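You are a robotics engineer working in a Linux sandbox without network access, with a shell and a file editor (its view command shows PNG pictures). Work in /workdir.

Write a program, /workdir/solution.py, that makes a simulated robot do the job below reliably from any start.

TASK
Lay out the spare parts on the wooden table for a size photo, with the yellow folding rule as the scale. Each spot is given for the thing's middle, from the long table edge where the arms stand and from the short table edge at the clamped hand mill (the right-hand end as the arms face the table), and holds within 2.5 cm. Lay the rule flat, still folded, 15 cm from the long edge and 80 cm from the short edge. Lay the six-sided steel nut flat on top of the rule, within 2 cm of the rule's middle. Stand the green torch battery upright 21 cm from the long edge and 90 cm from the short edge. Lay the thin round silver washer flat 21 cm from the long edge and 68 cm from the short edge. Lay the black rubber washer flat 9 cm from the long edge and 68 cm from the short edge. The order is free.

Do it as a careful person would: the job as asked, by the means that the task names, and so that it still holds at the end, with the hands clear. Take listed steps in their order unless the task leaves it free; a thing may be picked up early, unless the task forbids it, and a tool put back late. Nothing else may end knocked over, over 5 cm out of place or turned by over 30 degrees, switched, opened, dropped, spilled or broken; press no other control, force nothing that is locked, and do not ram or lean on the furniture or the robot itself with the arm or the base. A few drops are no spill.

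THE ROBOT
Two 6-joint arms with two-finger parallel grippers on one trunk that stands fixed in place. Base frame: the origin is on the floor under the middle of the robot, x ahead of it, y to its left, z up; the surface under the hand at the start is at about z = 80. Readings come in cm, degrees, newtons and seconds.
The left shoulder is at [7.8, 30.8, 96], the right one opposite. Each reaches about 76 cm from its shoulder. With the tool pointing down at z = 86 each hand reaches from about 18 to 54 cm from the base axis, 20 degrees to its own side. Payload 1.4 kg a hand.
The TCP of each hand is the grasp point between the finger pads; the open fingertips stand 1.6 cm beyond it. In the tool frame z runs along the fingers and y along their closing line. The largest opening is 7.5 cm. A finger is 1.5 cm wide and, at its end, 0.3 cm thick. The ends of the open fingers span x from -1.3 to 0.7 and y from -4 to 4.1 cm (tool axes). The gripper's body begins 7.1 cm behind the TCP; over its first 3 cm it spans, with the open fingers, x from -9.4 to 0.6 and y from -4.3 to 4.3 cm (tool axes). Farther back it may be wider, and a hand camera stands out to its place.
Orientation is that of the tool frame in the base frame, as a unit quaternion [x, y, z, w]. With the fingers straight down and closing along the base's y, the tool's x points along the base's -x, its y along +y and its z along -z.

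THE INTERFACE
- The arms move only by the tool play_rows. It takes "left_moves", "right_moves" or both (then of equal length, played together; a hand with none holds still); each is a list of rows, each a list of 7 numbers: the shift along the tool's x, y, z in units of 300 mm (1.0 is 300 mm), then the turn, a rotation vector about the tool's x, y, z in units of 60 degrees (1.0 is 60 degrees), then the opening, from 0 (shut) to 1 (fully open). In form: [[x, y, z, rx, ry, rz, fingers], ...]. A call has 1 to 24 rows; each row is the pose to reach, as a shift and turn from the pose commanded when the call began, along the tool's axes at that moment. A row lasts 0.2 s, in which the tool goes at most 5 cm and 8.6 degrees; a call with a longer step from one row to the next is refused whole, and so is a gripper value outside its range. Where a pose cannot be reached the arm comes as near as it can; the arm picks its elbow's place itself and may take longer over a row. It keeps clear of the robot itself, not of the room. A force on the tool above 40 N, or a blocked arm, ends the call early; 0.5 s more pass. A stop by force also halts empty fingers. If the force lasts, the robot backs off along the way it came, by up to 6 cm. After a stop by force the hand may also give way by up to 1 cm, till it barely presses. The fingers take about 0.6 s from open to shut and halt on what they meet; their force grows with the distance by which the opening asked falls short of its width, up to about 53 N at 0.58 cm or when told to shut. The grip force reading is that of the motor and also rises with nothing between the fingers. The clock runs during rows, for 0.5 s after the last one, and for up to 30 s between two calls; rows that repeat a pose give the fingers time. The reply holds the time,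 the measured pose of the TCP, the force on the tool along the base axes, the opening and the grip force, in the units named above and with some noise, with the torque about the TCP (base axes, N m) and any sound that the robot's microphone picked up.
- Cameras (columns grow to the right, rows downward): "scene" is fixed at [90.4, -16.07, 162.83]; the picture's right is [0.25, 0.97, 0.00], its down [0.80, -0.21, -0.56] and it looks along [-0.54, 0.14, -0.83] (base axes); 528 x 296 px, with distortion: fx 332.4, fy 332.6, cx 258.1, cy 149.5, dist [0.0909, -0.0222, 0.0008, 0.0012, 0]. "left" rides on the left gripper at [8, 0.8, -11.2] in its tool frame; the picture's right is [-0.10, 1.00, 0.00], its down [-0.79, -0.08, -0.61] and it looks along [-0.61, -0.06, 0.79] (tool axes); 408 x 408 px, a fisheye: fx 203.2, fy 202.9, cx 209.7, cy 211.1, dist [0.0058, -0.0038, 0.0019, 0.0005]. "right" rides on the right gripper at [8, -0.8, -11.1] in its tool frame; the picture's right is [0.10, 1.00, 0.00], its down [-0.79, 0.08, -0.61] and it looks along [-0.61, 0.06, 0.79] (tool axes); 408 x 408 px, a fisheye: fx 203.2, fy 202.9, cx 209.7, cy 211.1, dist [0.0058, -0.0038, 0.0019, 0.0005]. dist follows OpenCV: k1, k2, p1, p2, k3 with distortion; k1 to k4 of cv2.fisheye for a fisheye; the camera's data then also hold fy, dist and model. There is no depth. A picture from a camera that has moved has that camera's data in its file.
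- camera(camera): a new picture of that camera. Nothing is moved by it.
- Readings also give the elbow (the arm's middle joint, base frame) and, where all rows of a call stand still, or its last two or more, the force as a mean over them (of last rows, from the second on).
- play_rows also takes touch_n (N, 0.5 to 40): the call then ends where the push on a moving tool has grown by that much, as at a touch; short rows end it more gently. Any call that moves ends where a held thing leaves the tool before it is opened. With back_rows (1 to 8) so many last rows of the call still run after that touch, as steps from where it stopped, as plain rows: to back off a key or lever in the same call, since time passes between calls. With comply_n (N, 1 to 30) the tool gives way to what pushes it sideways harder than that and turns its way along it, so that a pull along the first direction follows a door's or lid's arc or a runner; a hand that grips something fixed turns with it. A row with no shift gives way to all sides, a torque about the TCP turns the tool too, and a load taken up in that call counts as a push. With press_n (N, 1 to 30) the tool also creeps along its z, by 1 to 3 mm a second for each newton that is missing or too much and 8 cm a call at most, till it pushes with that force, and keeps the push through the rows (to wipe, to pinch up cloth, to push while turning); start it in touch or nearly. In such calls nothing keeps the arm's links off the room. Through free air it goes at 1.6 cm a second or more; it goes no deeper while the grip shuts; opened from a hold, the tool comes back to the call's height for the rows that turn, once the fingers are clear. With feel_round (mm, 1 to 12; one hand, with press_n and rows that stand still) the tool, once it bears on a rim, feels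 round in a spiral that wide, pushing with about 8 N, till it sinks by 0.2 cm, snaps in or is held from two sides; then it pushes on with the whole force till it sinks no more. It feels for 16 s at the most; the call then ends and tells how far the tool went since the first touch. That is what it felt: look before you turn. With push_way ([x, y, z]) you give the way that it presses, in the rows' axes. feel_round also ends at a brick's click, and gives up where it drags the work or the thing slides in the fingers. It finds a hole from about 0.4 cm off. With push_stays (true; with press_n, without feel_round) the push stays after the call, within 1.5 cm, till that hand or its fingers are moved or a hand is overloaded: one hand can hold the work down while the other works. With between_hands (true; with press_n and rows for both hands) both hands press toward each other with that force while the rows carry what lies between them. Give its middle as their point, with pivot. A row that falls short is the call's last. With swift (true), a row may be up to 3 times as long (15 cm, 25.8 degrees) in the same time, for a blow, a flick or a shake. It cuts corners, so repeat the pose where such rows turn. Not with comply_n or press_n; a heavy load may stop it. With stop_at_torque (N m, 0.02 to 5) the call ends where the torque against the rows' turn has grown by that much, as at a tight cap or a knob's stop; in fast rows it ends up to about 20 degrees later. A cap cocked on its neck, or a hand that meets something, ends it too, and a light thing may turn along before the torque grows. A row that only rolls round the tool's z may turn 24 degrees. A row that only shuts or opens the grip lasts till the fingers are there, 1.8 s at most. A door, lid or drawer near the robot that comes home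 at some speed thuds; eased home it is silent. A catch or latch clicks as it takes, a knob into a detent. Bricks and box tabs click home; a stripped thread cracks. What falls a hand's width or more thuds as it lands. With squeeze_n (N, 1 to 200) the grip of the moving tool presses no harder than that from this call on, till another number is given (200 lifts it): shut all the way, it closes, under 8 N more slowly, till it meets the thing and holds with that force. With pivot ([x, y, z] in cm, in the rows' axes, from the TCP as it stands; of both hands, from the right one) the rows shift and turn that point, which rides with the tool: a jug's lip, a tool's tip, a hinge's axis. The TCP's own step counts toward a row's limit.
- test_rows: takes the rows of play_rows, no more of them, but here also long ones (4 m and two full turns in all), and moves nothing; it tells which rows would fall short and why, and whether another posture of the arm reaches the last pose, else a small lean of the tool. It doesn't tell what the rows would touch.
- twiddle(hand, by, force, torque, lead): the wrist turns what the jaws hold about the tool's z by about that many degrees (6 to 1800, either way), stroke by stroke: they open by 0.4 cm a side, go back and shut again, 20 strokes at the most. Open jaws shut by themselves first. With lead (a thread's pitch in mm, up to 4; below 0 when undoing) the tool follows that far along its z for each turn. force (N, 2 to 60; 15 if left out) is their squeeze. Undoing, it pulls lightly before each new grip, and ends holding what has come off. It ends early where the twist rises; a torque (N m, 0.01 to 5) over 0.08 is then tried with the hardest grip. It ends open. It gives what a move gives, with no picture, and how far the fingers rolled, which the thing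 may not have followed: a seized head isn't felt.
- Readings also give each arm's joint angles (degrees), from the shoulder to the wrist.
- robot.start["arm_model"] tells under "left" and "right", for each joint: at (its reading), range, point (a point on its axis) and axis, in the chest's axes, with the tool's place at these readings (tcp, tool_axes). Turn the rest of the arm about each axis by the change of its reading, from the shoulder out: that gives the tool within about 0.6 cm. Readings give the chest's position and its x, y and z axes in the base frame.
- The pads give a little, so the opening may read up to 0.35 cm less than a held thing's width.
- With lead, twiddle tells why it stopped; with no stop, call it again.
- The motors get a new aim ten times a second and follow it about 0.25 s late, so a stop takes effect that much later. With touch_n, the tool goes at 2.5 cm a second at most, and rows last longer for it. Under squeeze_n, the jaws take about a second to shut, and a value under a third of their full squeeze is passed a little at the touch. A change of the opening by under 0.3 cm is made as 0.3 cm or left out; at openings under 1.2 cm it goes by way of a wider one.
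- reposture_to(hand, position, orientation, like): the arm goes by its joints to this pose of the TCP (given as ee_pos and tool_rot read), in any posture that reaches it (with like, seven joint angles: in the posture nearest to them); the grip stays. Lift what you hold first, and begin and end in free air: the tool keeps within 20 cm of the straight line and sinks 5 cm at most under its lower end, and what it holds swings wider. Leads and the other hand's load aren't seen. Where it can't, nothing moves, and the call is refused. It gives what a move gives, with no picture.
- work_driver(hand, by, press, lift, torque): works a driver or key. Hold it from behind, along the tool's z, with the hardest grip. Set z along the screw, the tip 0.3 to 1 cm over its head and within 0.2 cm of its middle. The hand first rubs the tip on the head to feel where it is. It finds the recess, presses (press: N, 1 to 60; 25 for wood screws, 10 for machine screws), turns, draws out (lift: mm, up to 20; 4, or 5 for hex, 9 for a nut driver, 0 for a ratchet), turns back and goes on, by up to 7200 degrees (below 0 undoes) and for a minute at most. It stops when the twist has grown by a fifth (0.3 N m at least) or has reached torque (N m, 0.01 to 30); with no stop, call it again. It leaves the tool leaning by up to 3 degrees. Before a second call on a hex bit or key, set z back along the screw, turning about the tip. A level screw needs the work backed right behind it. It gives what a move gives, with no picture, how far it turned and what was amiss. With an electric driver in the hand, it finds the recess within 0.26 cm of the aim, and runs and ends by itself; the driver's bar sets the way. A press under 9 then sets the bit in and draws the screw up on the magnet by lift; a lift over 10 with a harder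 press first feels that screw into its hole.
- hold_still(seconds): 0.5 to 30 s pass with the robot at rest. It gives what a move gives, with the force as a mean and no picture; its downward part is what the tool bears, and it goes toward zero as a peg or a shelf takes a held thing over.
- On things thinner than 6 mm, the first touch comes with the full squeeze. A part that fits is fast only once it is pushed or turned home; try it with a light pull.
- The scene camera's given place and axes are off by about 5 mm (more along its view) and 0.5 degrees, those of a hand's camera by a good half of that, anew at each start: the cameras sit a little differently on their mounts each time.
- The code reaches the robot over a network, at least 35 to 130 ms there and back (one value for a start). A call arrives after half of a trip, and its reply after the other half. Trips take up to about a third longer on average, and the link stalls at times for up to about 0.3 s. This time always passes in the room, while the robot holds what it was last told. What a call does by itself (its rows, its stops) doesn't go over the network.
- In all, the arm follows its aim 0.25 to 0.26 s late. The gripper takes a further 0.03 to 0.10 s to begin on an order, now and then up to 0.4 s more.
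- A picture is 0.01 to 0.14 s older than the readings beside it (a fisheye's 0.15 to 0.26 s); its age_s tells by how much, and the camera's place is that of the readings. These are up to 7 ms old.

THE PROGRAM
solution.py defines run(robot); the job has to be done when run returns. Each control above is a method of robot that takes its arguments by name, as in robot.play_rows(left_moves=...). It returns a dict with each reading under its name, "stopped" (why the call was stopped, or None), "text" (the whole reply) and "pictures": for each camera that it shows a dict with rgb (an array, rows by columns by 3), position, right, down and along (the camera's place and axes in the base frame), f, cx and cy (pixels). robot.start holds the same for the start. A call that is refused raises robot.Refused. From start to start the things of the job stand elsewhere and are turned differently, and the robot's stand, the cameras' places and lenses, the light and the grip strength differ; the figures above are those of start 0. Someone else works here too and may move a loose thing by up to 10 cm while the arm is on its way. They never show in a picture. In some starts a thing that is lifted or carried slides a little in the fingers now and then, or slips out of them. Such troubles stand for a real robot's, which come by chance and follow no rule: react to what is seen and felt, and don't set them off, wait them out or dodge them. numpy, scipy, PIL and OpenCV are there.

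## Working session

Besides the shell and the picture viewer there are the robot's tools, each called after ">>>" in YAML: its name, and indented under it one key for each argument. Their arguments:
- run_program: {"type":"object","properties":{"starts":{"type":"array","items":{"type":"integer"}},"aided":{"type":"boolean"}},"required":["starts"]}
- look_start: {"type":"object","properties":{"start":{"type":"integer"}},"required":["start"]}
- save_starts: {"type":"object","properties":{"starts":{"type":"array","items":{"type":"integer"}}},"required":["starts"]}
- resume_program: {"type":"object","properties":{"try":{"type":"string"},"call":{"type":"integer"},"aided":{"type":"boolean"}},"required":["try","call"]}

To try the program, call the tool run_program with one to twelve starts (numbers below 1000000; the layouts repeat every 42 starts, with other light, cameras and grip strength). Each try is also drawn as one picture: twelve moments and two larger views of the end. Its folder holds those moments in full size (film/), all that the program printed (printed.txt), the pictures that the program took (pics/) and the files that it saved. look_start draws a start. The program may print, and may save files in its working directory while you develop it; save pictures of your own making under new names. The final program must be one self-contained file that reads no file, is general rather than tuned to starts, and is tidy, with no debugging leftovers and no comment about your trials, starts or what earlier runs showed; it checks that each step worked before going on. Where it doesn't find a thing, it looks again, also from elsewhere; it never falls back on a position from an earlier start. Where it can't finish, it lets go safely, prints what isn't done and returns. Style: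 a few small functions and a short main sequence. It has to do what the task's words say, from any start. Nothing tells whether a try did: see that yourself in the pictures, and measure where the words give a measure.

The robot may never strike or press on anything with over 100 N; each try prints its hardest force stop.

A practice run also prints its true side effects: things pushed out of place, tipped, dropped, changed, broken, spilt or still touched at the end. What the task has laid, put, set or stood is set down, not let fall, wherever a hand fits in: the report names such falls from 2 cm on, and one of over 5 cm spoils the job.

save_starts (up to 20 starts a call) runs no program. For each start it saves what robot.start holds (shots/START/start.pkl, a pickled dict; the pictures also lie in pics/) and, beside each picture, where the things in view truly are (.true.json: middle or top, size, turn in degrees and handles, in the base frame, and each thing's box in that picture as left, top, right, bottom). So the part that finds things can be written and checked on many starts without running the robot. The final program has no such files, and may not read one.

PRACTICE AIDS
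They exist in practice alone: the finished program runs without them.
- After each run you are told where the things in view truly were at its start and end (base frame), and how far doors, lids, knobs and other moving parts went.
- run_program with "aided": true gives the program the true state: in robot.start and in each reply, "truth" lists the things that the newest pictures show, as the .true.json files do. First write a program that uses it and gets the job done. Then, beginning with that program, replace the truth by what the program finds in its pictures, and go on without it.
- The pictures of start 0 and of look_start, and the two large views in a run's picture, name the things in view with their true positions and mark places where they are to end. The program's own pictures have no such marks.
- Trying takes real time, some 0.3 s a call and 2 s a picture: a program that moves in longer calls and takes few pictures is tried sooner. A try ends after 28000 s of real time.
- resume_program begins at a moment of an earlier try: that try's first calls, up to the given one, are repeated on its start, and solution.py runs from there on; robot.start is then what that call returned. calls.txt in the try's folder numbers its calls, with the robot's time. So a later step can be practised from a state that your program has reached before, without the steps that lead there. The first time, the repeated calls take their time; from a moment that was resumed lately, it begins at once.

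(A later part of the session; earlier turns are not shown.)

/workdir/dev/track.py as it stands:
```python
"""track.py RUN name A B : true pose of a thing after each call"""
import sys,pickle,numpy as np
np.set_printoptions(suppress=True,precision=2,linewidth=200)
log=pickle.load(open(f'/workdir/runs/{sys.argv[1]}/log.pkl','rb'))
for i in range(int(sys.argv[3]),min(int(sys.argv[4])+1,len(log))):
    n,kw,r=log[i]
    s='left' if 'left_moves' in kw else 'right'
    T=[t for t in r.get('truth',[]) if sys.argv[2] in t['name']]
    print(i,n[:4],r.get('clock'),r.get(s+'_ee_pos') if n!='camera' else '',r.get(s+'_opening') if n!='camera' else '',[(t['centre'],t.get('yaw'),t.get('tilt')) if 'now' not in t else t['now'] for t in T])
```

>>> run_program:
  starts: [87,89,97,99,100,101,102,104]
  aided: true

```text
start 87: the program ran to its end; ended at 280 s after 196 calls; force stops 0; side effects: none; picture: runs/033_start87/film.png
truly, at the start (base frame, cm): folding rule middle [50.0, 18.0, 80.1], turned 150.0 degrees; work table middle [77.5, 2.0, 40.0], turned 90.0 degrees; large nut middle [54.2, -26.0, 80.4], turned 15.0 degrees; torch battery middle [42.1, 38.5, 83.0], turned -163.0 degrees; steel washer middle [48.4, -29.6, 80.1], turned -55.0 degrees; tap washer middle [39.8, -19.8, 80.2], turned 80.0 degrees; last rule leg middle [50.0, 18.0, 81.5], turned to 0.0 degrees (shut 0.0, open 180.0); fourth rule leg middle [50.0, 18.0, 81.2], turned to 0.0 degrees (shut 0.0, open 180.0); third rule leg middle [50.0, 18.0, 80.8], turned to -0.0 degrees (shut 0.0, open 180.0); second rule leg middle [50.0, 18.0, 80.5], turned to -0.0 degrees (shut 0.0, open 180.0); striped table cloth middle [55.9, 69.8, 80.1], its own corners [[71.3, 61.7, 80.1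], [71.1, 62.5, 80.3], [41.3, 62.2, 80.2], [41.2, 62.4, 80.1]], 54% lying open
truly, at the end (base frame, cm): folding rule middle [50.2, 2.6, 80.1], turned 159.0 degrees; work table middle [77.5, 2.0, 40.0], turned 90.0 degrees; large nut middle [50.3, 2.5, 82.1], turned 4.0 degrees; torch battery middle [55.2, 12.4, 83.0], turned 163.0 degrees; steel washer middle [56.4, -9.9, 80.1], turned -51.0 degrees; tap washer middle [44.4, -10.0, 80.2], turned 93.0 degrees; water jug middle [50.7, -65.9, 88.5], turned -70.0 degrees; last rule leg middle [50.2, 2.6, 81.5], turned to 0.0 degrees (shut 0.0, open 180.0); fourth rule leg middle [50.2, 2.6, 81.2], turned to 0.0 degrees (shut 0.0, open 180.0); third rule leg middle [50.2, 2.6, 80.8], turned to 0.0 degrees (shut 0.0, open 180.0); second rule leg middle [50.2, 2.6, 80.5], turned to 0.0 degrees (shut 0.0, open 180.0); yellow dishcloth middle [68.3, 38.9, 81.9], its own corners [[64.0, 28.9, 80.1], [71.6, 38.8, 80.1], [67.3, 48.8, 80.1], [73.2, 37.0, 83.5]], 37% lying open
truly, parts that move: last rule leg turns from 0 (shut) to 180 (open) degrees: 0 at the start, 0 to 1.2 on the way, 0 at the end; fourth rule leg turns from 0 (shut) to 180 (open) degrees: 0 at the start, 0 to 0 on the way, 0 at the end; third rule leg turns from 0 (shut) to 180 (open) degrees: -0 at the start, -0 to 0.9 on the way, 0 at the end; second rule leg turns from 0 (shut) to 180 (open) degrees: -0 at the start, -0 to -0 on the way, 0 at the end
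All five things are in place.

start 89: the program ran to its end; ended at 275 s after 195 calls; force stops 0; side effects: none; picture: runs/033_start89/film.png
truly, at the start (base frame, cm): folding rule middle [45.0, 18.0, 80.1], turned 150.0 degrees; work table middle [72.5, 2.0, 40.0], turned 90.0 degrees; large nut middle [57.8, -9.5, 80.4], turned 18.0 degrees; torch battery middle [52.3, 32.6, 83.0], turned 145.0 degrees; steel washer middle [33.8, -26.4, 80.1], turned 95.0 degrees; tap washer middle [36.5, -11.4, 80.2], turned -9.0 degrees; last rule leg middle [45.0, 18.0, 81.5], turned to 0.0 degrees (shut 0.0, open 180.0); fourth rule leg middle [45.0, 18.0, 81.2], turned to 0.0 degrees (shut 0.0, open 180.0); third rule leg middle [45.0, 18.0, 80.8], turned to -0.0 degrees (shut 0.0, open 180.0); second rule leg middle [45.0, 18.0, 80.5], turned to -0.0 degrees (shut 0.0, open 180.0); striped table cloth middle [50.9, 69.8, 80.1], its own corners [[66.3, 61.7, 80.1], [66.1, 62.5, 80.3], [36.3, 62.2, 80.2], [36.2, 62.4, 80.1]], 54% lying open; yellow dishcloth middle [63.3, 38.9, 81.9], its own corners [[59.0, 28.9, 80.1], [66.6, 38.8, 80.1], [62.3, 48.8, 80.1], [68.2, 37.0, 83.5]], 37% lying open
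truly, at the end (base frame, cm): folding rule middle [45.2, 2.3, 80.1], turned 180.0 degrees; work table middle [72.5, 2.0, 40.0], turned 90.0 degrees; large nut middle [45.2, 2.5, 82.1], turned -20.0 degrees; torch battery middle [50.4, 12.5, 83.0], turned 121.0 degrees; steel washer middle [51.2, -9.6, 80.1], turned 96.0 degrees; tap washer middle [38.9, -9.8, 80.2], turned -5.0 degrees; water jug middle [45.7, -65.9, 88.5], turned -70.0 degrees; yellow dishcloth middle [63.3, 38.9, 81.9], its own corners [[59.0, 28.9, 80.1], [66.6, 38.8, 80.1], [62.3, 48.8, 80.1], [68.2, 37.0, 83.5]], 37% lying open; last rule leg middle [45.2, 2.3, 81.5], turned to 0.1 degrees (shut 0.0, open 180.0); fourth rule leg middle [45.2, 2.3, 81.2], turned to 0.0 degrees (shut 0.0, open 180.0); third rule leg middle [45.2, 2.3, 80.8], turned to 0.0 degrees (shut 0.0, open 180.0); second rule leg middle [45.2, 2.3, 80.5], turned to -0.0 degrees (shut 0.0, open 180.0); spoon middle [65.0, -45.0, 80.3], turned -170.0 degrees; half lime middle [67.0, -33.0, 80.9], turned 90.0 degrees; half lime middle [67.0, -28.0, 80.9], turned 90.0 degrees; teaspoon middle [65.0, 17.0, 80.3], turned 170.0 degrees
truly, parts that move: last rule leg turns from 0 (shut) to 180 (open) degrees: 0 at the start, 0 to 0.1 on the way, 0.1 at the end; fourth rule leg turns from 0 (shut) to 180 (open) degrees: 0 at the start, 0 to 0 on the way, 0 at the end; third rule leg turns from 0 (shut) to 180 (open) degrees: -0 at the start, -0 to -0 on the way, 0 at the end; second rule leg turns from 0 (shut) to 180 (open) degrees: -0 at the start, -0 to -0 on the way, -0 at the end
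All five things are in place.

start 97: the program ran to its end; ended at 253 s after 190 calls; force stops 0; side effects: none; picture: runs/033_start97/film.png
truly, at the start (base frame, cm): folding rule middle [45.0, 13.0, 80.1], turned 150.0 degrees; work table middle [72.5, -3.0, 40.0], turned 90.0 degrees; large nut middle [46.2, -21.1, 80.4], turned -157.0 degrees; torch battery middle [34.0, 23.6, 83.0], turned 20.0 degrees; steel washer middle [55.3, -22.2, 80.1], turned -40.0 degrees; tap washer middle [38.9, -30.6, 80.2], turned -23.0 degrees; striped table cloth middle [50.9, 64.8, 80.1], its own corners [[66.3, 56.7, 80.1], [66.1, 57.5, 80.3], [36.3, 57.2, 80.2], [36.2, 57.4, 80.1]], 54% lying open; last rule leg middle [45.0, 13.0, 81.5], turned to 0.0 degrees (shut 0.0, open 180.0); fourth rule leg middle [45.0, 13.0, 81.2], turned to 0.0 degrees (shut 0.0, open 180.0); third rule leg middle [45.0, 13.0, 80.8], turned to -0.0 degrees (shut 0.0, open 180.0); second rule leg middle [45.0, 13.0, 80.5], turned to -0.0 degrees (shut 0.0, open 180.0); yellow dishcloth middle [63.3, 33.9, 81.9], its own corners [[59.0, 23.9, 80.1], [66.6, 33.8, 80.1], [62.3, 43.8, 80.1], [68.2, 32.0, 83.5]], 37% lying open
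truly, at the end (base frame, cm): folding rule middle [45.2, -2.9, 80.1], turned 180.0 degrees; work table middle [72.5, -3.0, 40.0], turned 90.0 degrees; large nut middle [44.9, -3.2, 82.1], turned 170.0 degrees; torch battery middle [50.7, 7.4, 83.0], turned 5.0 degrees; steel washer middle [51.0, -15.2, 80.1], turned -79.0 degrees; tap washer middle [39.0, -14.9, 80.2], turned 2.0 degrees; yellow dishcloth middle [63.3, 33.9, 81.9], its own corners [[59.0, 23.9, 80.1], [66.6, 33.8, 80.1], [62.3, 43.8, 80.1], [68.2, 32.0, 83.5]], 37% lying open; last rule leg middle [45.2, -2.9, 81.5], turned to 0.0 degrees (shut 0.0, open 180.0); fourth rule leg middle [45.2, -2.9, 81.2], turned to 0.0 degrees (shut 0.0, open 180.0); third rule leg middle [45.2, -2.9, 80.8], turned to 0.0 degrees (shut 0.0, open 180.0); second rule leg middle [45.2, -2.9, 80.5], turned to 0.0 degrees (shut 0.0, open 180.0); water jug middle [45.7, -70.9, 88.5], turned -70.0 degrees; striped table cloth middle [50.9, 64.8, 80.1], its own corners [[66.3, 56.7, 80.1], [66.1, 57.5, 80.3], [36.3, 57.2, 80.2], [36.2, 57.4, 80.1]], 54% lying open; half lime middle [67.0, -33.0, 80.9], turned 90.0 degrees; spoon middle [65.0, -50.0, 80.3], turned -170.0 degrees; half lime middle [67.0, -38.0, 80.9], turned 90.0 degrees
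truly, parts that move: last rule leg turns from 0 (shut) to 180 (open) degrees: 0 at the start, 0 to 0 on the way, 0 at the end; fourth rule leg turns from 0 (shut) to 180 (open) degrees: 0 at the start, 0 to 0 on the way, 0 at the end; third rule leg turns from 0 (shut) to 180 (open) degrees: -0 at the start, -0 to -0 on the way, 0 at the end; second rule leg turns from 0 (shut) to 180 (open) degrees: -0 at the start, -0 to -0 on the way, 0 at the end
All five things are in place.

start 99: the program ran to its end; ended at 259 s after 182 calls; force stops 0; side effects: none; picture: runs/033_start99/film.png
truly, at the start (base frame, cm): folding rule middle [45.0, 8.0, 80.1], turned 150.0 degrees; work table middle [72.5, -8.0, 40.0], turned 90.0 degrees; large nut middle [64.1, -30.0, 80.4], turned -27.0 degrees; torch battery middle [42.6, 27.4, 83.0], turned -162.0 degrees; steel washer middle [43.2, -35.0, 80.1], turned -61.0 degrees; tap washer middle [34.9, -28.1, 80.2], turned 146.0 degrees; striped table cloth middle [50.9, 59.8, 80.1], its own corners [[66.4, 51.7, 80.1], [66.1, 52.5, 80.3], [36.3, 52.2, 80.2], [36.2, 52.4, 80.1]], 54% lying open; last rule leg middle [45.0, 8.0, 81.5], turned to 0.0 degrees (shut 0.0, open 180.0); fourth rule leg middle [45.0, 8.0, 81.2], turned to 0.0 degrees (shut 0.0, open 180.0); third rule leg middle [45.0, 8.0, 80.8], turned to -0.0 degrees (shut 0.0, open 180.0); second rule leg middle [45.0, 8.0, 80.5], turned to -0.0 degrees (shut 0.0, open 180.0); yellow dishcloth middle [63.3, 28.9, 81.9], its own corners [[59.0, 18.9, 80.1], [66.6, 28.8, 80.1], [62.3, 38.8, 80.1], [68.2, 27.0, 83.5]], 37% lying open; flat bread roll middle [68.9, -14.3, 82.3]; half lime middle [67.0, -38.0, 80.9], turned 90.0 degrees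; bread plate middle [69.0, -14.0, 80.9], turned 90.0 degrees
truly, at the end (base frame, cm): folding rule middle [45.1, -7.9, 80.1], turned 165.0 degrees; work table middle [72.5, -8.0, 40.0], turned 90.0 degrees; large nut middle [45.4, -8.1, 82.1], turned -53.0 degrees; torch battery middle [50.5, 2.5, 83.0], turned 171.0 degrees; steel washer middle [51.3, -19.9, 80.1], turned -41.0 degrees; tap washer middle [39.4, -20.0, 80.2], turned 160.0 degrees; last rule leg middle [45.1, -7.9, 81.5], turned to 0.0 degrees (shut 0.0, open 180.0); fourth rule leg middle [45.1, -7.9, 81.2], turned to 0.0 degrees (shut 0.0, open 180.0); third rule leg middle [45.1, -7.9, 80.8], turned to 0.1 degrees (shut 0.0, open 180.0); second rule leg middle [45.1, -7.9, 80.5], turned to 0.0 degrees (shut 0.0, open 180.0); yellow dishcloth middle [63.3, 28.9, 81.9], its own corners [[59.0, 18.9, 80.1], [66.6, 28.8, 80.1], [62.3, 38.8, 80.1], [68.2, 27.0, 83.5]], 37% lying open; striped table cloth middle [50.9, 59.8, 80.1], its own corners [[66.4, 51.7, 80.1], [66.1, 52.5, 80.3], [36.3, 52.2, 80.2], [36.2, 52.4, 80.1]], 54% lying open; half lime middle [67.0, -38.0, 80.9], turned 90.0 degrees; half lime middle [67.0, -43.0, 80.9], turned 90.0 degrees
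truly, parts that move: last rule leg turns from 0 (shut) to 180 (open) degrees: 0 at the start, 0 to 0.1 on the way, 0 at the end; fourth rule leg turns from 0 (shut) to 180 (open) degrees: 0 at the start, 0 to 0 on the way, 0 at the end; third rule leg turns from 0 (shut) to 180 (open) degrees: -0 at the start, -0 to 0.1 on the way, 0.1 at the end; second rule leg turns from 0 (shut) to 180 (open) degrees: -0 at the start, -0 to 0.1 on the way, 0 at the end
All five things are in place.

start 100: the program ran to its end; ended at 274 s after 192 calls; force stops 0; side effects: none; picture: runs/033_start100/film.png
truly, at the start (base frame, cm): folding rule middle [45.0, 13.0, 80.1], turned 150.0 degrees; work table middle [72.5, -3.0, 40.0], turned 90.0 degrees; large nut middle [40.9, -16.5, 80.4], turned 34.0 degrees; torch battery middle [47.8, 27.8, 83.0], turned -129.0 degrees; steel washer middle [36.9, -31.1, 80.1], turned 95.0 degrees; tap washer middle [46.5, -31.4, 80.2], turned 172.0 degrees; striped table cloth middle [50.9, 64.8, 80.1], its own corners [[66.4, 56.7, 80.1], [66.1, 57.5, 80.3], [36.3, 57.2, 80.2], [36.2, 57.4, 80.1]], 54% lying open; last rule leg middle [45.0, 13.0, 81.5], turned to 0.0 degrees (shut 0.0, open 180.0); fourth rule leg middle [45.0, 13.0, 81.2], turned to 0.0 degrees (shut 0.0, open 180.0); third rule leg middle [45.0, 13.0, 80.8], turned to -0.0 degrees (shut 0.0, open 180.0); second rule leg middle [45.0, 13.0, 80.5], turned to -0.0 degrees (shut 0.0, open 180.0); yellow dishcloth middle [63.3, 33.9, 81.9], its own corners [[59.0, 23.9, 80.1], [66.6, 33.8, 80.1], [62.3, 43.8, 80.1], [68.2, 32.0, 83.5]], 37% lying open; half lime middle [67.0, -33.0, 80.9], turned 90.0 degrees; half lime middle [67.0, -38.0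, 80.9], turned 90.0 degrees; flat bread roll middle [68.9, -9.3, 82.3]
truly, at the end (base frame, cm): folding rule middle [45.1, -2.6, 80.1], turned -172.0 degrees; work table middle [72.5, -3.0, 40.0], turned 90.0 degrees; large nut middle [44.7, -2.9, 82.1], turned 28.0 degrees; torch battery middle [50.6, 7.4, 83.0], turned -154.0 degrees; steel washer middle [51.0, -15.0, 80.1], turned 86.0 degrees; tap washer middle [39.3, -14.8, 80.2], turned -159.0 degrees; yellow dishcloth middle [63.3, 33.9, 81.9], its own corners [[59.0, 23.9, 80.1], [66.6, 33.8, 80.1], [62.3, 43.8, 80.1], [68.2, 32.0, 83.5]], 37% lying open; last rule leg middle [45.1, -2.6, 81.5], turned to 0.0 degrees (shut 0.0, open 180.0); fourth rule leg middle [45.1, -2.6, 81.2], turned to 0.1 degrees (shut 0.0, open 180.0); third rule leg middle [45.1, -2.6, 80.8], turned to 0.1 degrees (shut 0.0, open 180.0); second rule leg middle [45.1, -2.6, 80.5], turned to 0.0 degrees (shut 0.0, open 180.0); water jug middle [45.7, -71.0, 88.5], turned -70.0 degrees; half lime middle [67.0, -33.0, 80.9], turned 90.0 degrees; striped table cloth middle [50.9, 64.8, 80.1], its own corners [[66.4, 56.7, 80.1], [66.1, 57.5, 80.3], [36.3, 57.2, 80.2], [36.2, 57.4, 80.1]], 54% lying open; half lime middle [67.0, -38.0, 80.9], turned 90.0 degrees; spoon middle [65.0, -50.0, 80.3], turned -170.0 degrees
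truly, parts that move: last rule leg turns from 0 (shut) to 180 (open) degrees: 0 at the start, 0 to 0 on the way, 0 at the end; fourth rule leg turns from 0 (shut) to 180 (open) degrees: 0 at the start, 0 to 0.1 on the way, 0.1 at the end; third rule leg turns from 0 (shut) to 180 (open) degrees: -0 at the start, -0 to 0.1 on the way, 0.1 at the end; second rule leg turns from 0 (shut) to 180 (open) degrees: -0 at the start, -0 to -0 on the way, 0 at the end
All five things are in place.

start 101: the program ran to its end; ended at 256 s after 183 calls; force stops 0; side effects: none; picture: runs/033_start101/film.png
truly, at the start (base frame, cm): folding rule middle [45.0, 13.0, 80.1], turned 150.0 degrees; work table middle [72.5, -3.0, 40.0], turned 90.0 degrees; large nut middle [51.4, -28.6, 80.4], turned 84.0 degrees; torch battery middle [45.7, 24.7, 83.0], turned -65.0 degrees; steel washer middle [44.7, -36.3, 80.1], turned -118.0 degrees; tap washer middle [44.0, -28.2, 80.2], turned 126.0 degrees; last rule leg middle [45.0, 13.0, 81.5], turned to 0.0 degrees (shut 0.0, open 180.0); fourth rule leg middle [45.0, 13.0, 81.2], turned to 0.0 degrees (shut 0.0, open 180.0); third rule leg middle [45.0, 13.0, 80.8], turned to -0.0 degrees (shut 0.0, open 180.0); second rule leg middle [45.0, 13.0, 80.5], turned to -0.0 degrees (shut 0.0, open 180.0); yellow dishcloth middle [63.3, 33.9, 81.9], its own corners [[59.0, 23.9, 80.1], [66.6, 33.8, 80.1], [62.3, 43.8, 80.1], [68.2, 32.0, 83.5]], 37% lying open; half lime middle [67.0, -33.0, 80.9], turned 90.0 degrees; half lime middle [67.0, -38.0, 80.9], turned 90.0 degrees; teaspoon middle [65.0, 12.0, 80.3], turned 170.0 degrees; flat bread roll middle [68.9, -9.3, 82.3]
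truly, at the end (base frame, cm): folding rule middle [45.2, -2.9, 80.1], turned 180.0 degrees; work table middle [72.5, -3.0, 40.0], turned 90.0 degrees; large nut middle [44.9, -3.1, 82.1], turned 78.0 degrees; torch battery middle [50.8, 7.4, 83.0], turned -85.0 degrees; steel washer middle [51.1, -14.8, 80.1], turned -60.0 degrees; tap washer middle [39.3, -15.0, 80.2], turned 147.0 degrees; yellow dishcloth middle [63.3, 33.9, 81.9], its own corners [[59.0, 23.9, 80.1], [66.6, 33.8, 80.1], [62.3, 43.8, 80.1], [68.2, 32.0, 83.5]], 37% lying open; last rule leg middle [45.2, -2.9, 81.5], turned to 0.0 degrees (shut 0.0, open 180.0); fourth rule leg middle [45.2, -2.9, 81.2], turned to 0.0 degrees (shut 0.0, open 180.0); third rule leg middle [45.2, -2.9, 80.8], turned to 0.0 degrees (shut 0.0, open 180.0); second rule leg middle [45.2, -2.9, 80.5], turned to 0.0 degrees (shut 0.0, open 180.0); water jug middle [45.7, -71.0, 88.5], turned -70.0 degrees; striped table cloth middle [50.9, 64.8, 80.1], its own corners [[66.4, 56.7, 80.1], [66.1, 57.5, 80.3], [36.3, 57.2, 80.2], [36.2, 57.4, 80.1]], 54% lying open; half lime middle [67.0, -33.0, 80.9], turned 90.0 degrees; half lime middle [67.0, -38.0, 80.9], turned 90.0 degrees; spoon middle [65.0, -50.0, 80.3], turned -170.0 degrees
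truly, parts that move: last rule leg turns from 0 (shut) to 180 (open) degrees: 0 at the start, 0 to 0 on the way, 0 at the end; fourth rule leg turns from 0 (shut) to 180 (open) degrees: 0 at the start, 0 to 0 on the way, 0 at the end; third rule leg turns from 0 (shut) to 180 (open) degrees: -0 at the start, -0 to -0 on the way, 0 at the end; second rule leg turns from 0 (shut) to 180 (open) degrees: -0 at the start, -0 to -0 on the way, 0 at the end
All five things are in place.

start 102: the program ran to its end; ended at 534 s after 395 calls; force stops 0; side effects: none; picture: runs/033_start102/film.png
truly, at the start (base frame, cm): folding rule middle [45.0, 23.0, 80.1], turned 150.0 degrees; work table middle [72.5, 7.0, 40.0], turned 90.0 degrees; large nut middle [52.5, -20.8, 80.4], turned 141.0 degrees; torch battery middle [48.1, 31.9, 83.0], turned -40.0 degrees; steel washer middle [43.6, -1.6, 80.1], turned 137.0 degrees; tap washer middle [49.4, -15.6, 80.2], turned -162.0 degrees; last rule leg middle [45.0, 23.0, 81.5], turned to 0.0 degrees (shut 0.0, open 180.0); fourth rule leg middle [45.0, 23.0, 81.2], turned to 0.0 degrees (shut 0.0, open 180.0); third rule leg middle [45.0, 23.0, 80.8], turned to -0.0 degrees (shut 0.0, open 180.0); second rule leg middle [45.0, 23.0, 80.5], turned to -0.0 degrees (shut 0.0, open 180.0); teaspoon middle [65.0, 22.0, 80.3], turned 170.0 degrees
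truly, at the end (base frame, cm): folding rule middle [45.3, 7.6, 80.1], turned -179.0 degrees; work table middle [72.5, 7.0, 40.0], turned 90.0 degrees; large nut middle [46.3, 6.4, 80.8], turned 1.0 degrees; torch battery middle [51.0, 17.0, 83.0], turned -52.0 degrees; steel washer middle [50.9, -4.9, 80.1], turned 135.0 degrees; tap washer middle [39.1, -5.0, 80.2], turned -143.0 degrees; water jug middle [45.7, -60.9, 88.5], turned -70.0 degrees; last rule leg middle [45.3, 7.6, 81.5], turned to -0.0 degrees (shut 0.0, open 180.0); fourth rule leg middle [45.3, 7.6, 81.2], turned to -0.0 degrees (shut 0.0, open 180.0); third rule leg middle [45.3, 7.6, 80.8], turned to -0.0 degrees (shut 0.0, open 180.0); second rule leg middle [45.3, 7.6, 80.5], turned to -0.0 degrees (shut 0.0, open 180.0); yellow dishcloth middle [63.3, 43.9, 81.9], its own corners [[59.0, 33.9, 80.1], [66.6, 43.8, 80.1], [62.3, 53.8, 80.1], [68.2, 42.0, 83.5]], 37% lying open; spoon middle [65.0, -40.0, 80.3], turned -170.0 degrees; teaspoon middle [65.0, 22.0, 80.3], turned 170.0 degrees; half lime middle [67.0, -28.0, 80.9], turned 90.0 degrees; half lime middle [67.0, -23.0, 80.9], turned 90.0 degrees
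truly, parts that move: last rule leg turns from 0 (shut) to 180 (open) degrees: 0 at the start, 0 to 3.5 on the way, -0 at the end; fourth rule leg turns from 0 (shut) to 180 (open) degrees: 0 at the start, 0 to 1 on the way, -0 at the end; third rule leg turns from 0 (shut) to 180 (open) degrees: -0 at the start, -0 to 1.4 on the way, -0 at the end; second rule leg turns from 0 (shut) to 180 (open) degrees: -0 at the start, -0 to 0.1 on the way, -0 at the end; lime squeezer handle turns from 0 (shut) to 115 (open) degrees: -0 at the start, -0 to -0 on the way, -0 at the end
Trouble: a thing is nowhere in sight
Trouble: a thing is nowhere in sight
Trouble: a thing is nowhere in sight
Not done: the steel nut isn't in place

start 104: the program ran to its end; ended at 246 s after 176 calls; force stops 0; side effects: none; picture: runs/033_start104/film.png
truly, at the start (base frame, cm): folding rule middle [50.0, 8.0, 80.1], turned 150.0 degrees; work table middle [77.5, -8.0, 40.0], turned 90.0 degrees; large nut middle [48.5, -22.5, 80.4], turned 116.0 degrees; torch battery middle [44.3, 25.6, 83.0], turned -145.0 degrees; steel washer middle [53.0, -28.5, 80.1], turned 125.0 degrees; tap washer middle [46.0, -32.3, 80.2], turned 68.0 degrees; striped table cloth middle [55.9, 59.8, 80.1], its own corners [[71.3, 51.7, 80.1], [71.1, 52.5, 80.3], [41.3, 52.2, 80.2], [41.2, 52.4, 80.1]], 54% lying open; last rule leg middle [50.0, 8.0, 81.5], turned to 0.0 degrees (shut 0.0, open 180.0); fourth rule leg middle [50.0, 8.0, 81.2], turned to 0.0 degrees (shut 0.0, open 180.0); third rule leg middle [50.0, 8.0, 80.8], turned to -0.0 degrees (shut 0.0, open 180.0); second rule leg middle [50.0, 8.0, 80.5], turned to -0.0 degrees (shut 0.0, open 180.0)
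truly, at the end (base frame, cm): folding rule middle [49.7, -7.7, 80.1], turned 165.0 degrees; work table middle [77.5, -8.0, 40.0], turned 90.0 degrees; large nut middle [49.1, -8.0, 82.1], turned 102.0 degrees; torch battery middle [55.2, 2.6, 83.0], turned -169.0 degrees; steel washer middle [56.7, -19.7, 80.1], turned 120.0 degrees; tap washer middle [44.4, -19.7, 80.2], turned 116.0 degrees; last rule leg middle [49.7, -7.7, 81.5], turned to 0.0 degrees (shut 0.0, open 180.0); fourth rule leg middle [49.7, -7.7, 81.2], turned to 0.0 degrees (shut 0.0, open 180.0); third rule leg middle [49.7, -7.7, 80.8], turned to 0.0 degrees (shut 0.0, open 180.0); second rule leg middle [49.7, -7.7, 80.5], turned to 0.0 degrees (shut 0.0, open 180.0); striped table cloth middle [55.9, 59.8, 80.1], its own corners [[71.3, 51.7, 80.1], [71.1, 52.5, 80.3], [41.3, 52.2, 80.2], [41.2, 52.4, 80.1]], 54% lying open; yellow dishcloth middle [68.3, 28.9, 81.9], its own corners [[64.0, 18.9, 80.1], [71.6, 28.8, 80.1], [67.3, 38.8, 80.1], [73.2, 27.0, 83.5]], 37% lying open
truly, parts that move: last rule leg turns from 0 (shut) to 180 (open) degrees: 0 at the start, 0 to 0 on the way, 0 at the end; fourth rule leg turns from 0 (shut) to 180 (open) degrees: 0 at the start, 0 to 0 on the way, 0 at the end; third rule leg turns from 0 (shut) to 180 (open) degrees: -0 at the start, -0 to -0 on the way, 0 at the end; second rule leg turns from 0 (shut) to 180 (open) degrees: -0 at the start, -0 to -0 on the way, 0 at the end
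All five things are in place.
```

```bash
cd /workdir/dev; python3 events.py 033; python3 t_pinch.py silver 033; awk '/TRANSFER.*folding/{p=1} p' ../runs/033_start102/notes.txt | cut -c1-200 | grep -v "  pick" | head -80
```

```text
033_start87 197 OK  [0.6 0.9 0.4 0.4 0.1] fan 0.0 | 81:slide steel washer [ 0.2 -0.8  0.2] tilt 1 open 2.23 | 133:slide torch battery [ 0.2 -0.8  0.1] tilt 1 open 3.08 | 159:slide large nut [-0.2 -0.8  0.2] tilt 1 open 1.62
033_start89 196 OK  [0.4 0.8 0.4 0.2 0.2] fan 0.1 | 77:slide steel washer [ 0.6 -0.1  1.7] tilt 0 open 0.0
033_start97 191 OK  [0.2 0.5 0.2 0.1 0.4] fan 0.0 | 67:moved steel washer [-3.7 -2.8  0. ] tilt 0 | 68:moved steel washer [-2.6 -2.   0. ] tilt 0
033_start99 183 OK  [0.1 0.7 0.3 0.4 0.4] fan 0.1 | 
033_start100 193 OK  [0.4 0.6 0.  0.4 0.5] fan 0.1 | 83:slide folding rule [-0.4  0.7  0.7] tilt 1 open 1.56
033_start101 184 OK  [0.2 0.4 0.2 0.3 0.4] fan 0.0 | 107:slide folding rule [-0.3  0.6  0.4] tilt 0 open 1.58
033_start102 396 BAD [0.7 0.  0.1 0.1 1.6] fan 0.0 | 130:slide torch battery [0.6 0.5 1.6] tilt 0 open 3.08 | 157:slide large nut [-0.4 -0.7  0.1] tilt 0 open 1.62
033_start104 177 OK  [0.4 1.  0.8 0.5 0.7] fan 0.0 | 105:slide folding rule [-0.   0.6  0.6] tilt 1 open 1.56 | 132:slide torch battery [0.4 0.6 0.2] tilt 1 open 3.13
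0 033_start100 41 29 -1 -0.3 -0.19 0.11 -0.06 2.32 
0 033_start101 65 37 -1 -0.4 -0.32 0.08 -0.08 2.23 
0 033_start97 77 42 -1 -0.12 -0.04 0.08 0.19 2.21 
0 033_start99 65 35 0 -0.27 -0.16 0.11 -0.09 2.3 
12 033_start102 66 46 -2 -0.22 -0.05 0.17 0.13 2.21 
12 033_start89 64 26 -2 -0.57 -0.27 0.3 -0.02 2.08 
12 033_start89 83 27 -2 -0.4 -0.14 0.26 -0.05 2.2 
16 033_start104 65 45 -1 -0.19 0.18 0.37 0.0 2.23 
16 033_start87 65 41 -1 -0.44 0.08 0.52 -0.15 2.23 
TRANSFER 90 folding rule left take [44.9  23.06] -31 lean 0 3.0 put [45.01  6.94] 0 6.8
confirm 95 folding rule [(array([44.71, 23.27]), 150, 1.92, 0.0)] 
confirm 98 folding rule [(array([44.73, 23.3 ]), 151, 2.19, 0.0)] 
  lower 1.2 [-0.15 -0.03  1.23] 
  lower 0.45 [-0.17 -0.05  0.43] 
  lower -0.8 [-0.37  0.02  0.03] 
  gripped 1.57 [-0.18  0.18 -0.04]
  lifted 2.4 3 1.57 
  carried 2.4 1.57 [ 0.07  0.05 -0.01] 
  carried 2.4 1.57 [ 0.06 -0.05  0.03] 
  carried 2.4 1.57 [ 0.07 -0.11  0.01] 
  lower 1.2 [-0.04  0.18  0.98] 
  lower 0.45 [-0.09  0.1   0.54] 
  lower 0 [-0.1   0.09  0.07] 
  let go [-0.09  0.11  0.14]
confirm 115 folding rule [(array([44.83,  6.95]), 179, 1.81, 0.0)] 
TRANSFER 116 battery left take [48.34 31.79] 2 lean 10 9.0 put [51.01 16.94] -16 4.7
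confirm 119 battery [(array([48.23, 32.19]), 0, 0.79, 0.0)] 
confirm 122 battery [(array([48.2, 32.2]), 0, 1.21, 0.0)] 
  lower 1.2 [-0.15 -0.08  1.16] 
  lower 0.45 [-0.2  -0.08  0.37] 
  lower 0 [-0.17 -0.02 -0.13] 
  gripped 3.13 [-0.2  -0.07 -0.23]
  lifted 1.5 2 3.13 
  carried 1.5 3.08 [ 0.08 -0.03 -0.09] 
  carried 1.5 3.08 [ 0.15 -0.06 -0.06] 
  lower 1.2 [ 0.36 -0.08  1.7 ] 
  lower 0.45 [ 0.34 -0.03  1.57] 
  let go [ 0.35 -0.02  1.69]
confirm 138 battery [(array([51.23, 17.  ]), 0, 0.88, 0.0)] 
TRANSFER 139 steel nut right take [ 52.28 -20.96] 22 lean 20 9.0 put [44.83  6.95] -1 4.9
confirm 143 steel nut [(array([ 52.38, -20.92]), -20, 1.79, 0.0)] [ 2.74  4.1   5.78  2.65  1.19 -3.72  5.01  0.32]
confirm 146 steel nut [(array([ 52.35, -20.89]), -10, 1.58, 0.0)] [ 1.48  2.43  4.5   1.9   2.26 -3.02 -1.61  0.58]
  lower 1.2 [0.18 0.01 1.39] 
  lower 0.45 [-0.13  0.04  0.35] 
  lower 0 [-0.06  0.1  -0.12] 
  gripped 1.62 [-0.04  0.1  -0.15]
  lifted 1.5 4 1.62 
  carried 1.8 1.62 [ 0.03  0.07 -0.02] 
  carried 1.8 1.62 [-0.02  0.21  0.09] 
  carried 3.2 1.62 [-0.09  0.1   0.15] 
  carried 3.2 1.62 [-0.    0.05  0.23] 
confirm 159 folding rule [(array([45.17,  7.18]), 179, 1.53, 0.0), (array([45.18,  7.19]), -181, 1.53, 0.0)] 
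  lower 1.4 [0.1  0.06 1.65] 
  lower 0.65 [-0.2  -0.23  0.37] 
  let go [-0.2  -0.26  0.24]
confirm 166 folding rule [(array([45.39,  7.1 ]), -179, 1.15, 0.72)] 
confirm 166 steel nut [(array([45.74,  7.05]), -5, -0.98, 0.0)] [-1.42 -1.58  0.04 -1.15  1.39  0.01  3.74  0.93]
SEARCH steel nut [45.17  7.18]
  found None 18
SQUARE 229 Place(xy=array([45.39,  7.1 ]), yaw=np.float64(-178.95643246012338), z=80.0, score=np.float64(1.146078584984691), spread=np.float64(0.7242848320551474))
  lower 1.2 [-0.08 -0.04  0.99] 
  lower 0.45 [-0.11 -0.02  0.32] 
  lower -0.8 [-0.18 -0.01  0.02] 
  gripped 2.32 [-0.11  0.05 -0.01]
  let go [-0.11 -0.02  0.12]
confirm 240 folding rule [(array([44.86,  7.46]), -179, 1.63, 0.0)] 
confirm 245 rubber washer [(array([38.91, -5.15]), 0, 1.26, 0.0)] [ 0.86  3.18  1.49  2.38  1.48 -3.02 -1.62 -0.26]
confirm 248 silver washer [(array([51.01, -4.96]), 0, 1.11, 0.0)] [1.08 4.43 2.39 2.03 0.51 3.38 4.72 0.19]
confirm 252 folding rule [(array([45.21,  7.33]), -179, 2.09, 0.0)] 
confirm 252 battery [(array([51.26, 17.07]), 0, 1.26, 0.0)] 
SEARCH steel nut [45.01  6.94]
  found None 18
confirm 316 rubber washer [(array([38.94, -5.05]), 0, 1.17, 0.0)] [ 0.98  3.2   1.47  2.44  1.49 -3.16 -1.67 -0.17]
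confirm 319 silver washer [(array([51.04, -5.06]), 0, 1.12, 0.0)] [1.06 4.31 2.35 1.91 0.52 3.35 4.72 0.18]
confirm 323 folding rule [(array([45.19,  7.33]), -179, 2.23, 0.0)] 
confirm 323 battery [(array([51.24, 17.04]), 0, 1.21, 0.0)] 
SEARCH steel nut [45.01  6.94]
  found None 18
confirm 387 rubber washer [(array([38.94, -5.08]), 0, 1.2, 0.0)] [ 0.98  3.18  1.53  2.37  1.41 -3.16 -1.64 -0.2 ]
confirm 390 silver washer [(array([51.  , -5.03]), 0, 1.11, 0.0)] [0.8  4.07 2.16 1.65 0.51 3.11 4.73 0.2 ]
confirm 394 folding rule [(array([45.27,  7.34]), -179, 2.17, 0.0)] 
confirm 394 battery [(array([51.23, 17.06]), 0, 1.32, 0.0)] 
```

```bash
cd /workdir/dev; python3 track.py 033_start102 "large nut" 146 172; python3 track.py 033_start102 "folding rule" 157 168; python3 track.py 033_start102 "last rule leg" 157 168;  python3 track.py 033_start102 "large nut" 232 242; cat show.py; python3 show.py 033_start102 2 146 159 166 252
```

```text
146 came None   [([52.5, -20.8, 80.4], 141.0, 0)]
147 play 205.9 [52.67, -20.71, 83.65] 4.43 [([52.5, -20.8, 80.4], 141.0, 0)]
148 play 207.5 [52.35, -20.68, 82.61] 4.43 [([52.5, -20.8, 80.4], 141.0, 0)]
149 play 208.7 [52.42, -20.62, 82.14] 4.43 [([52.5, -20.8, 80.4], 141.0, 0)]
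150 play 209.8 [52.48, -20.59, 82.19] 4.43 [([52.5, -20.8, 80.4], 141.0, 0)]
151 play 212.6 [52.43, -20.62, 82.11] 1.62 [([52.4, -20.6, 80.4], 140.0, 0)]
152 play 213.6 [52.43, -20.62, 82.11] 1.62 [([52.4, -20.6, 80.4], 140.0, 0)]
153 play 214.8 [52.39, -20.65, 83.45] 1.62 [([52.3, -20.6, 81.7], 140.0, 1)]
154 play 216.3 [50.52, -13.56, 83.97] 1.62 [([50.6, -13.8, 82.2], 135.0, 0)]
155 play 217.9 [48.47, -6.35, 84.04] 1.62 [([48.7, -6.7, 82.4], 130.0, 0)]
156 play 219.5 [46.41, 0.59, 85.45] 1.62 [([46.7, 0.1, 83.8], 124.0, 0)]
157 play 221.1 [44.53, 7.58, 85.49] 1.62 [([44.9, 7.0, 83.8], 119.0, 0)]
158 hold 222.2 [44.58, 7.65, 85.48] 1.62 [([45.0, 7.0, 83.8], 119.0, 0)]
159 came None   [([45.0, 7.0, 83.8], 119.0, 0)]
160 play 223.5 [44.97, 7.8, 85.25] 1.62 [([45.3, 7.3, 83.5], 119.0, 0)]
161 play 225.1 [44.66, 7.51, 83.96] 1.62 [([45.0, 7.0, 82.2], 119.0, 1)]
162 play 226.3 [44.71, 7.49, 83.83] 1.62 [([45.0, 7.0, 82.1], 119.0, 1)]
163 play 227.4 [44.66, 7.48, 83.83] 3.24 [([45.0, 7.6, 82.1], 123.0, 1)]
164 play 228.8 [43.59, 6.52, 86.23] 3.24 [([46.0, 5.1, 80.8], 17.0, 90)]
165 hold 229.9 [43.6, 6.52, 86.23] 3.24 [([46.0, 5.1, 80.8], 17.0, 90)]
166 came None   [([46.0, 5.1, 80.8], 17.0, 90)]
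167 play 231.5 [42.09, 4.99, 90.43] 3.24 [([46.0, 5.1, 80.8], 17.0, 90)]
168 play 234.3 [27.75, -33.86, 99.35] 3.24 [([46.0, 5.1, 80.8], 17.0, 90)]
169 play 237.1 [53.78, 1.53, 92.8] 7.48 [([46.0, 5.1, 80.8], 17.0, 90)]
170 hold 238.2 [27.79, -33.88, 99.4] 3.24 [([46.0, 5.1, 80.8], 17.0, 90)]
171 came None   [([46.0, 5.1, 80.8], 17.0, 90)]
172 play 239.7 [45.19, 6.53, 92.06] 7.48 [([46.0, 5.1, 80.8], 17.0, 90)]
157 play 221.1 [44.53, 7.58, 85.49] 1.62 [([45.3, 7.1, 80.1], 179.0, 0)]
158 hold 222.2 [44.58, 7.65, 85.48] 1.62 [([45.3, 7.1, 80.1], 179.0, 0)]
159 came None   [([45.3, 7.1, 80.1], 179.0, 0)]
160 play 223.5 [44.97, 7.8, 85.25] 1.62 [([45.3, 7.1, 80.1], 179.0, 0)]
161 play 225.1 [44.66, 7.51, 83.96] 1.62 [([45.3, 7.1, 80.1], 179.0, 0)]
162 play 226.3 [44.71, 7.49, 83.83] 1.62 [([45.3, 7.1, 80.1], 179.0, 0)]
163 play 227.4 [44.66, 7.48, 83.83] 3.24 [([45.3, 7.2, 80.2], 179.0, 1)]
164 play 228.8 [43.59, 6.52, 86.23] 3.24 [([45.3, 7.2, 80.1], 179.0, 0)]
165 hold 229.9 [43.6, 6.52, 86.23] 3.24 [([45.3, 7.2, 80.1], 179.0, 0)]
166 came None   [([45.3, 7.2, 80.1], 179.0, 0)]
167 play 231.5 [42.09, 4.99, 90.43] 3.24 [([45.3, 7.2, 80.1], 179.0, 0)]
168 play 234.3 [27.75, -33.86, 99.35] 3.24 [([45.3, 7.2, 80.1], 179.0, 0)]
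157 play 221.1 [44.53, 7.58, 85.49] 1.62 [0.0]
158 hold 222.2 [44.58, 7.65, 85.48] 1.62 [0.0]
159 came None   [0.0]
160 play 223.5 [44.97, 7.8, 85.25] 1.62 [0.0]
161 play 225.1 [44.66, 7.51, 83.96] 1.62 [0.0]
162 play 226.3 [44.71, 7.49, 83.83] 1.62 [0.0]
163 play 227.4 [44.66, 7.48, 83.83] 3.24 [3.3]
164 play 228.8 [43.59, 6.52, 86.23] 3.24 [3.5]
165 hold 229.9 [43.6, 6.52, 86.23] 3.24 [3.5]
166 came None   [3.5]
167 play 231.5 [42.09, 4.99, 90.43] 3.24 [3.5]
168 play 234.3 [27.75, -33.86, 99.35] 3.24 [3.5]
232 play 320.2 [45.5, 6.48, 81.94] 7.48 [([46.0, 5.1, 80.8], 17.0, 90)]
233 play 321.8 [45.43, 6.48, 81.64] 7.48 [([46.0, 5.1, 80.8], 17.0, 90)]
234 play 327.5 [45.5, 6.55, 81.61] 2.32 [([46.3, 6.4, 80.9], 1.0, 90)]
235 play 328.5 [45.5, 6.55, 81.61] 2.32 [([46.3, 6.4, 80.9], 1.0, 90)]
236 play 329.7 [45.46, 6.51, 81.72] 2.32 [([46.3, 6.4, 80.9], 1.0, 90)]
237 play 330.9 [45.5, 6.47, 81.74] 3.13 [([46.3, 6.4, 80.8], 1.0, 90)]
238 play 332.4 [45.45, 6.56, 86.12] 3.13 [([46.3, 6.4, 80.8], 1.0, 90)]
239 hold 333.5 [28.15, -33.86, 99.98] 7.48 [([46.3, 6.4, 80.8], 1.0, 90)]
240 came None   [([46.3, 6.4, 80.8], 1.0, 90)]
241 play 334.8 [45.35, 6.59, 91.33] 3.13 [([46.3, 6.4, 80.8], 1.0, 90)]
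242 play 337.2 [28.3, 33.81, 99.78] 3.13 [([46.3, 6.4, 80.8], 1.0, 90)]
"""show.py RUN SCALE call ids (indices in log.pkl); optional crop=x0,y0,x1,y1"""
import sys,cv2,pickle,numpy as np
run=sys.argv[1]; sc=float(sys.argv[2]); crop=[a for a in sys.argv[3:] if a.startswith('crop=')]
ids=[int(a) for a in sys.argv[3:] if not a.startswith('crop=')]
log=pickle.load(open(f'/workdir/runs/{run}/log.pkl','rb'))
ims=[]
for i,(n,kw,r) in enumerate(log):
    if n=='camera' and (not ids or i in ids):
        im=r['pictures'][kw['camera']]['rgb'][...,::-1]
        if crop:
            x0,y0,x1,y1=map(int,crop[0][5:].split(',')); im=im[y0:y1,x0:x1]
        im=cv2.resize(im,None,fx=sc,fy=sc,interpolation=cv2.INTER_CUBIC)
        cv2.putText(im,f'{i} {kw["camera"]}',(4,16),0,.5,(255,255,255),1); ims.append(im)
n=max(1,1650//ims[0].shape[1]); ims+=[ims[0]*0]*(-len(ims)%n if len(ims)>n else 0)
cv2.imwrite('/workdir/v/a.png',np.vstack([np.hstack(ims[i:i+n]) for i in range(0,len(ims),n)]))
```

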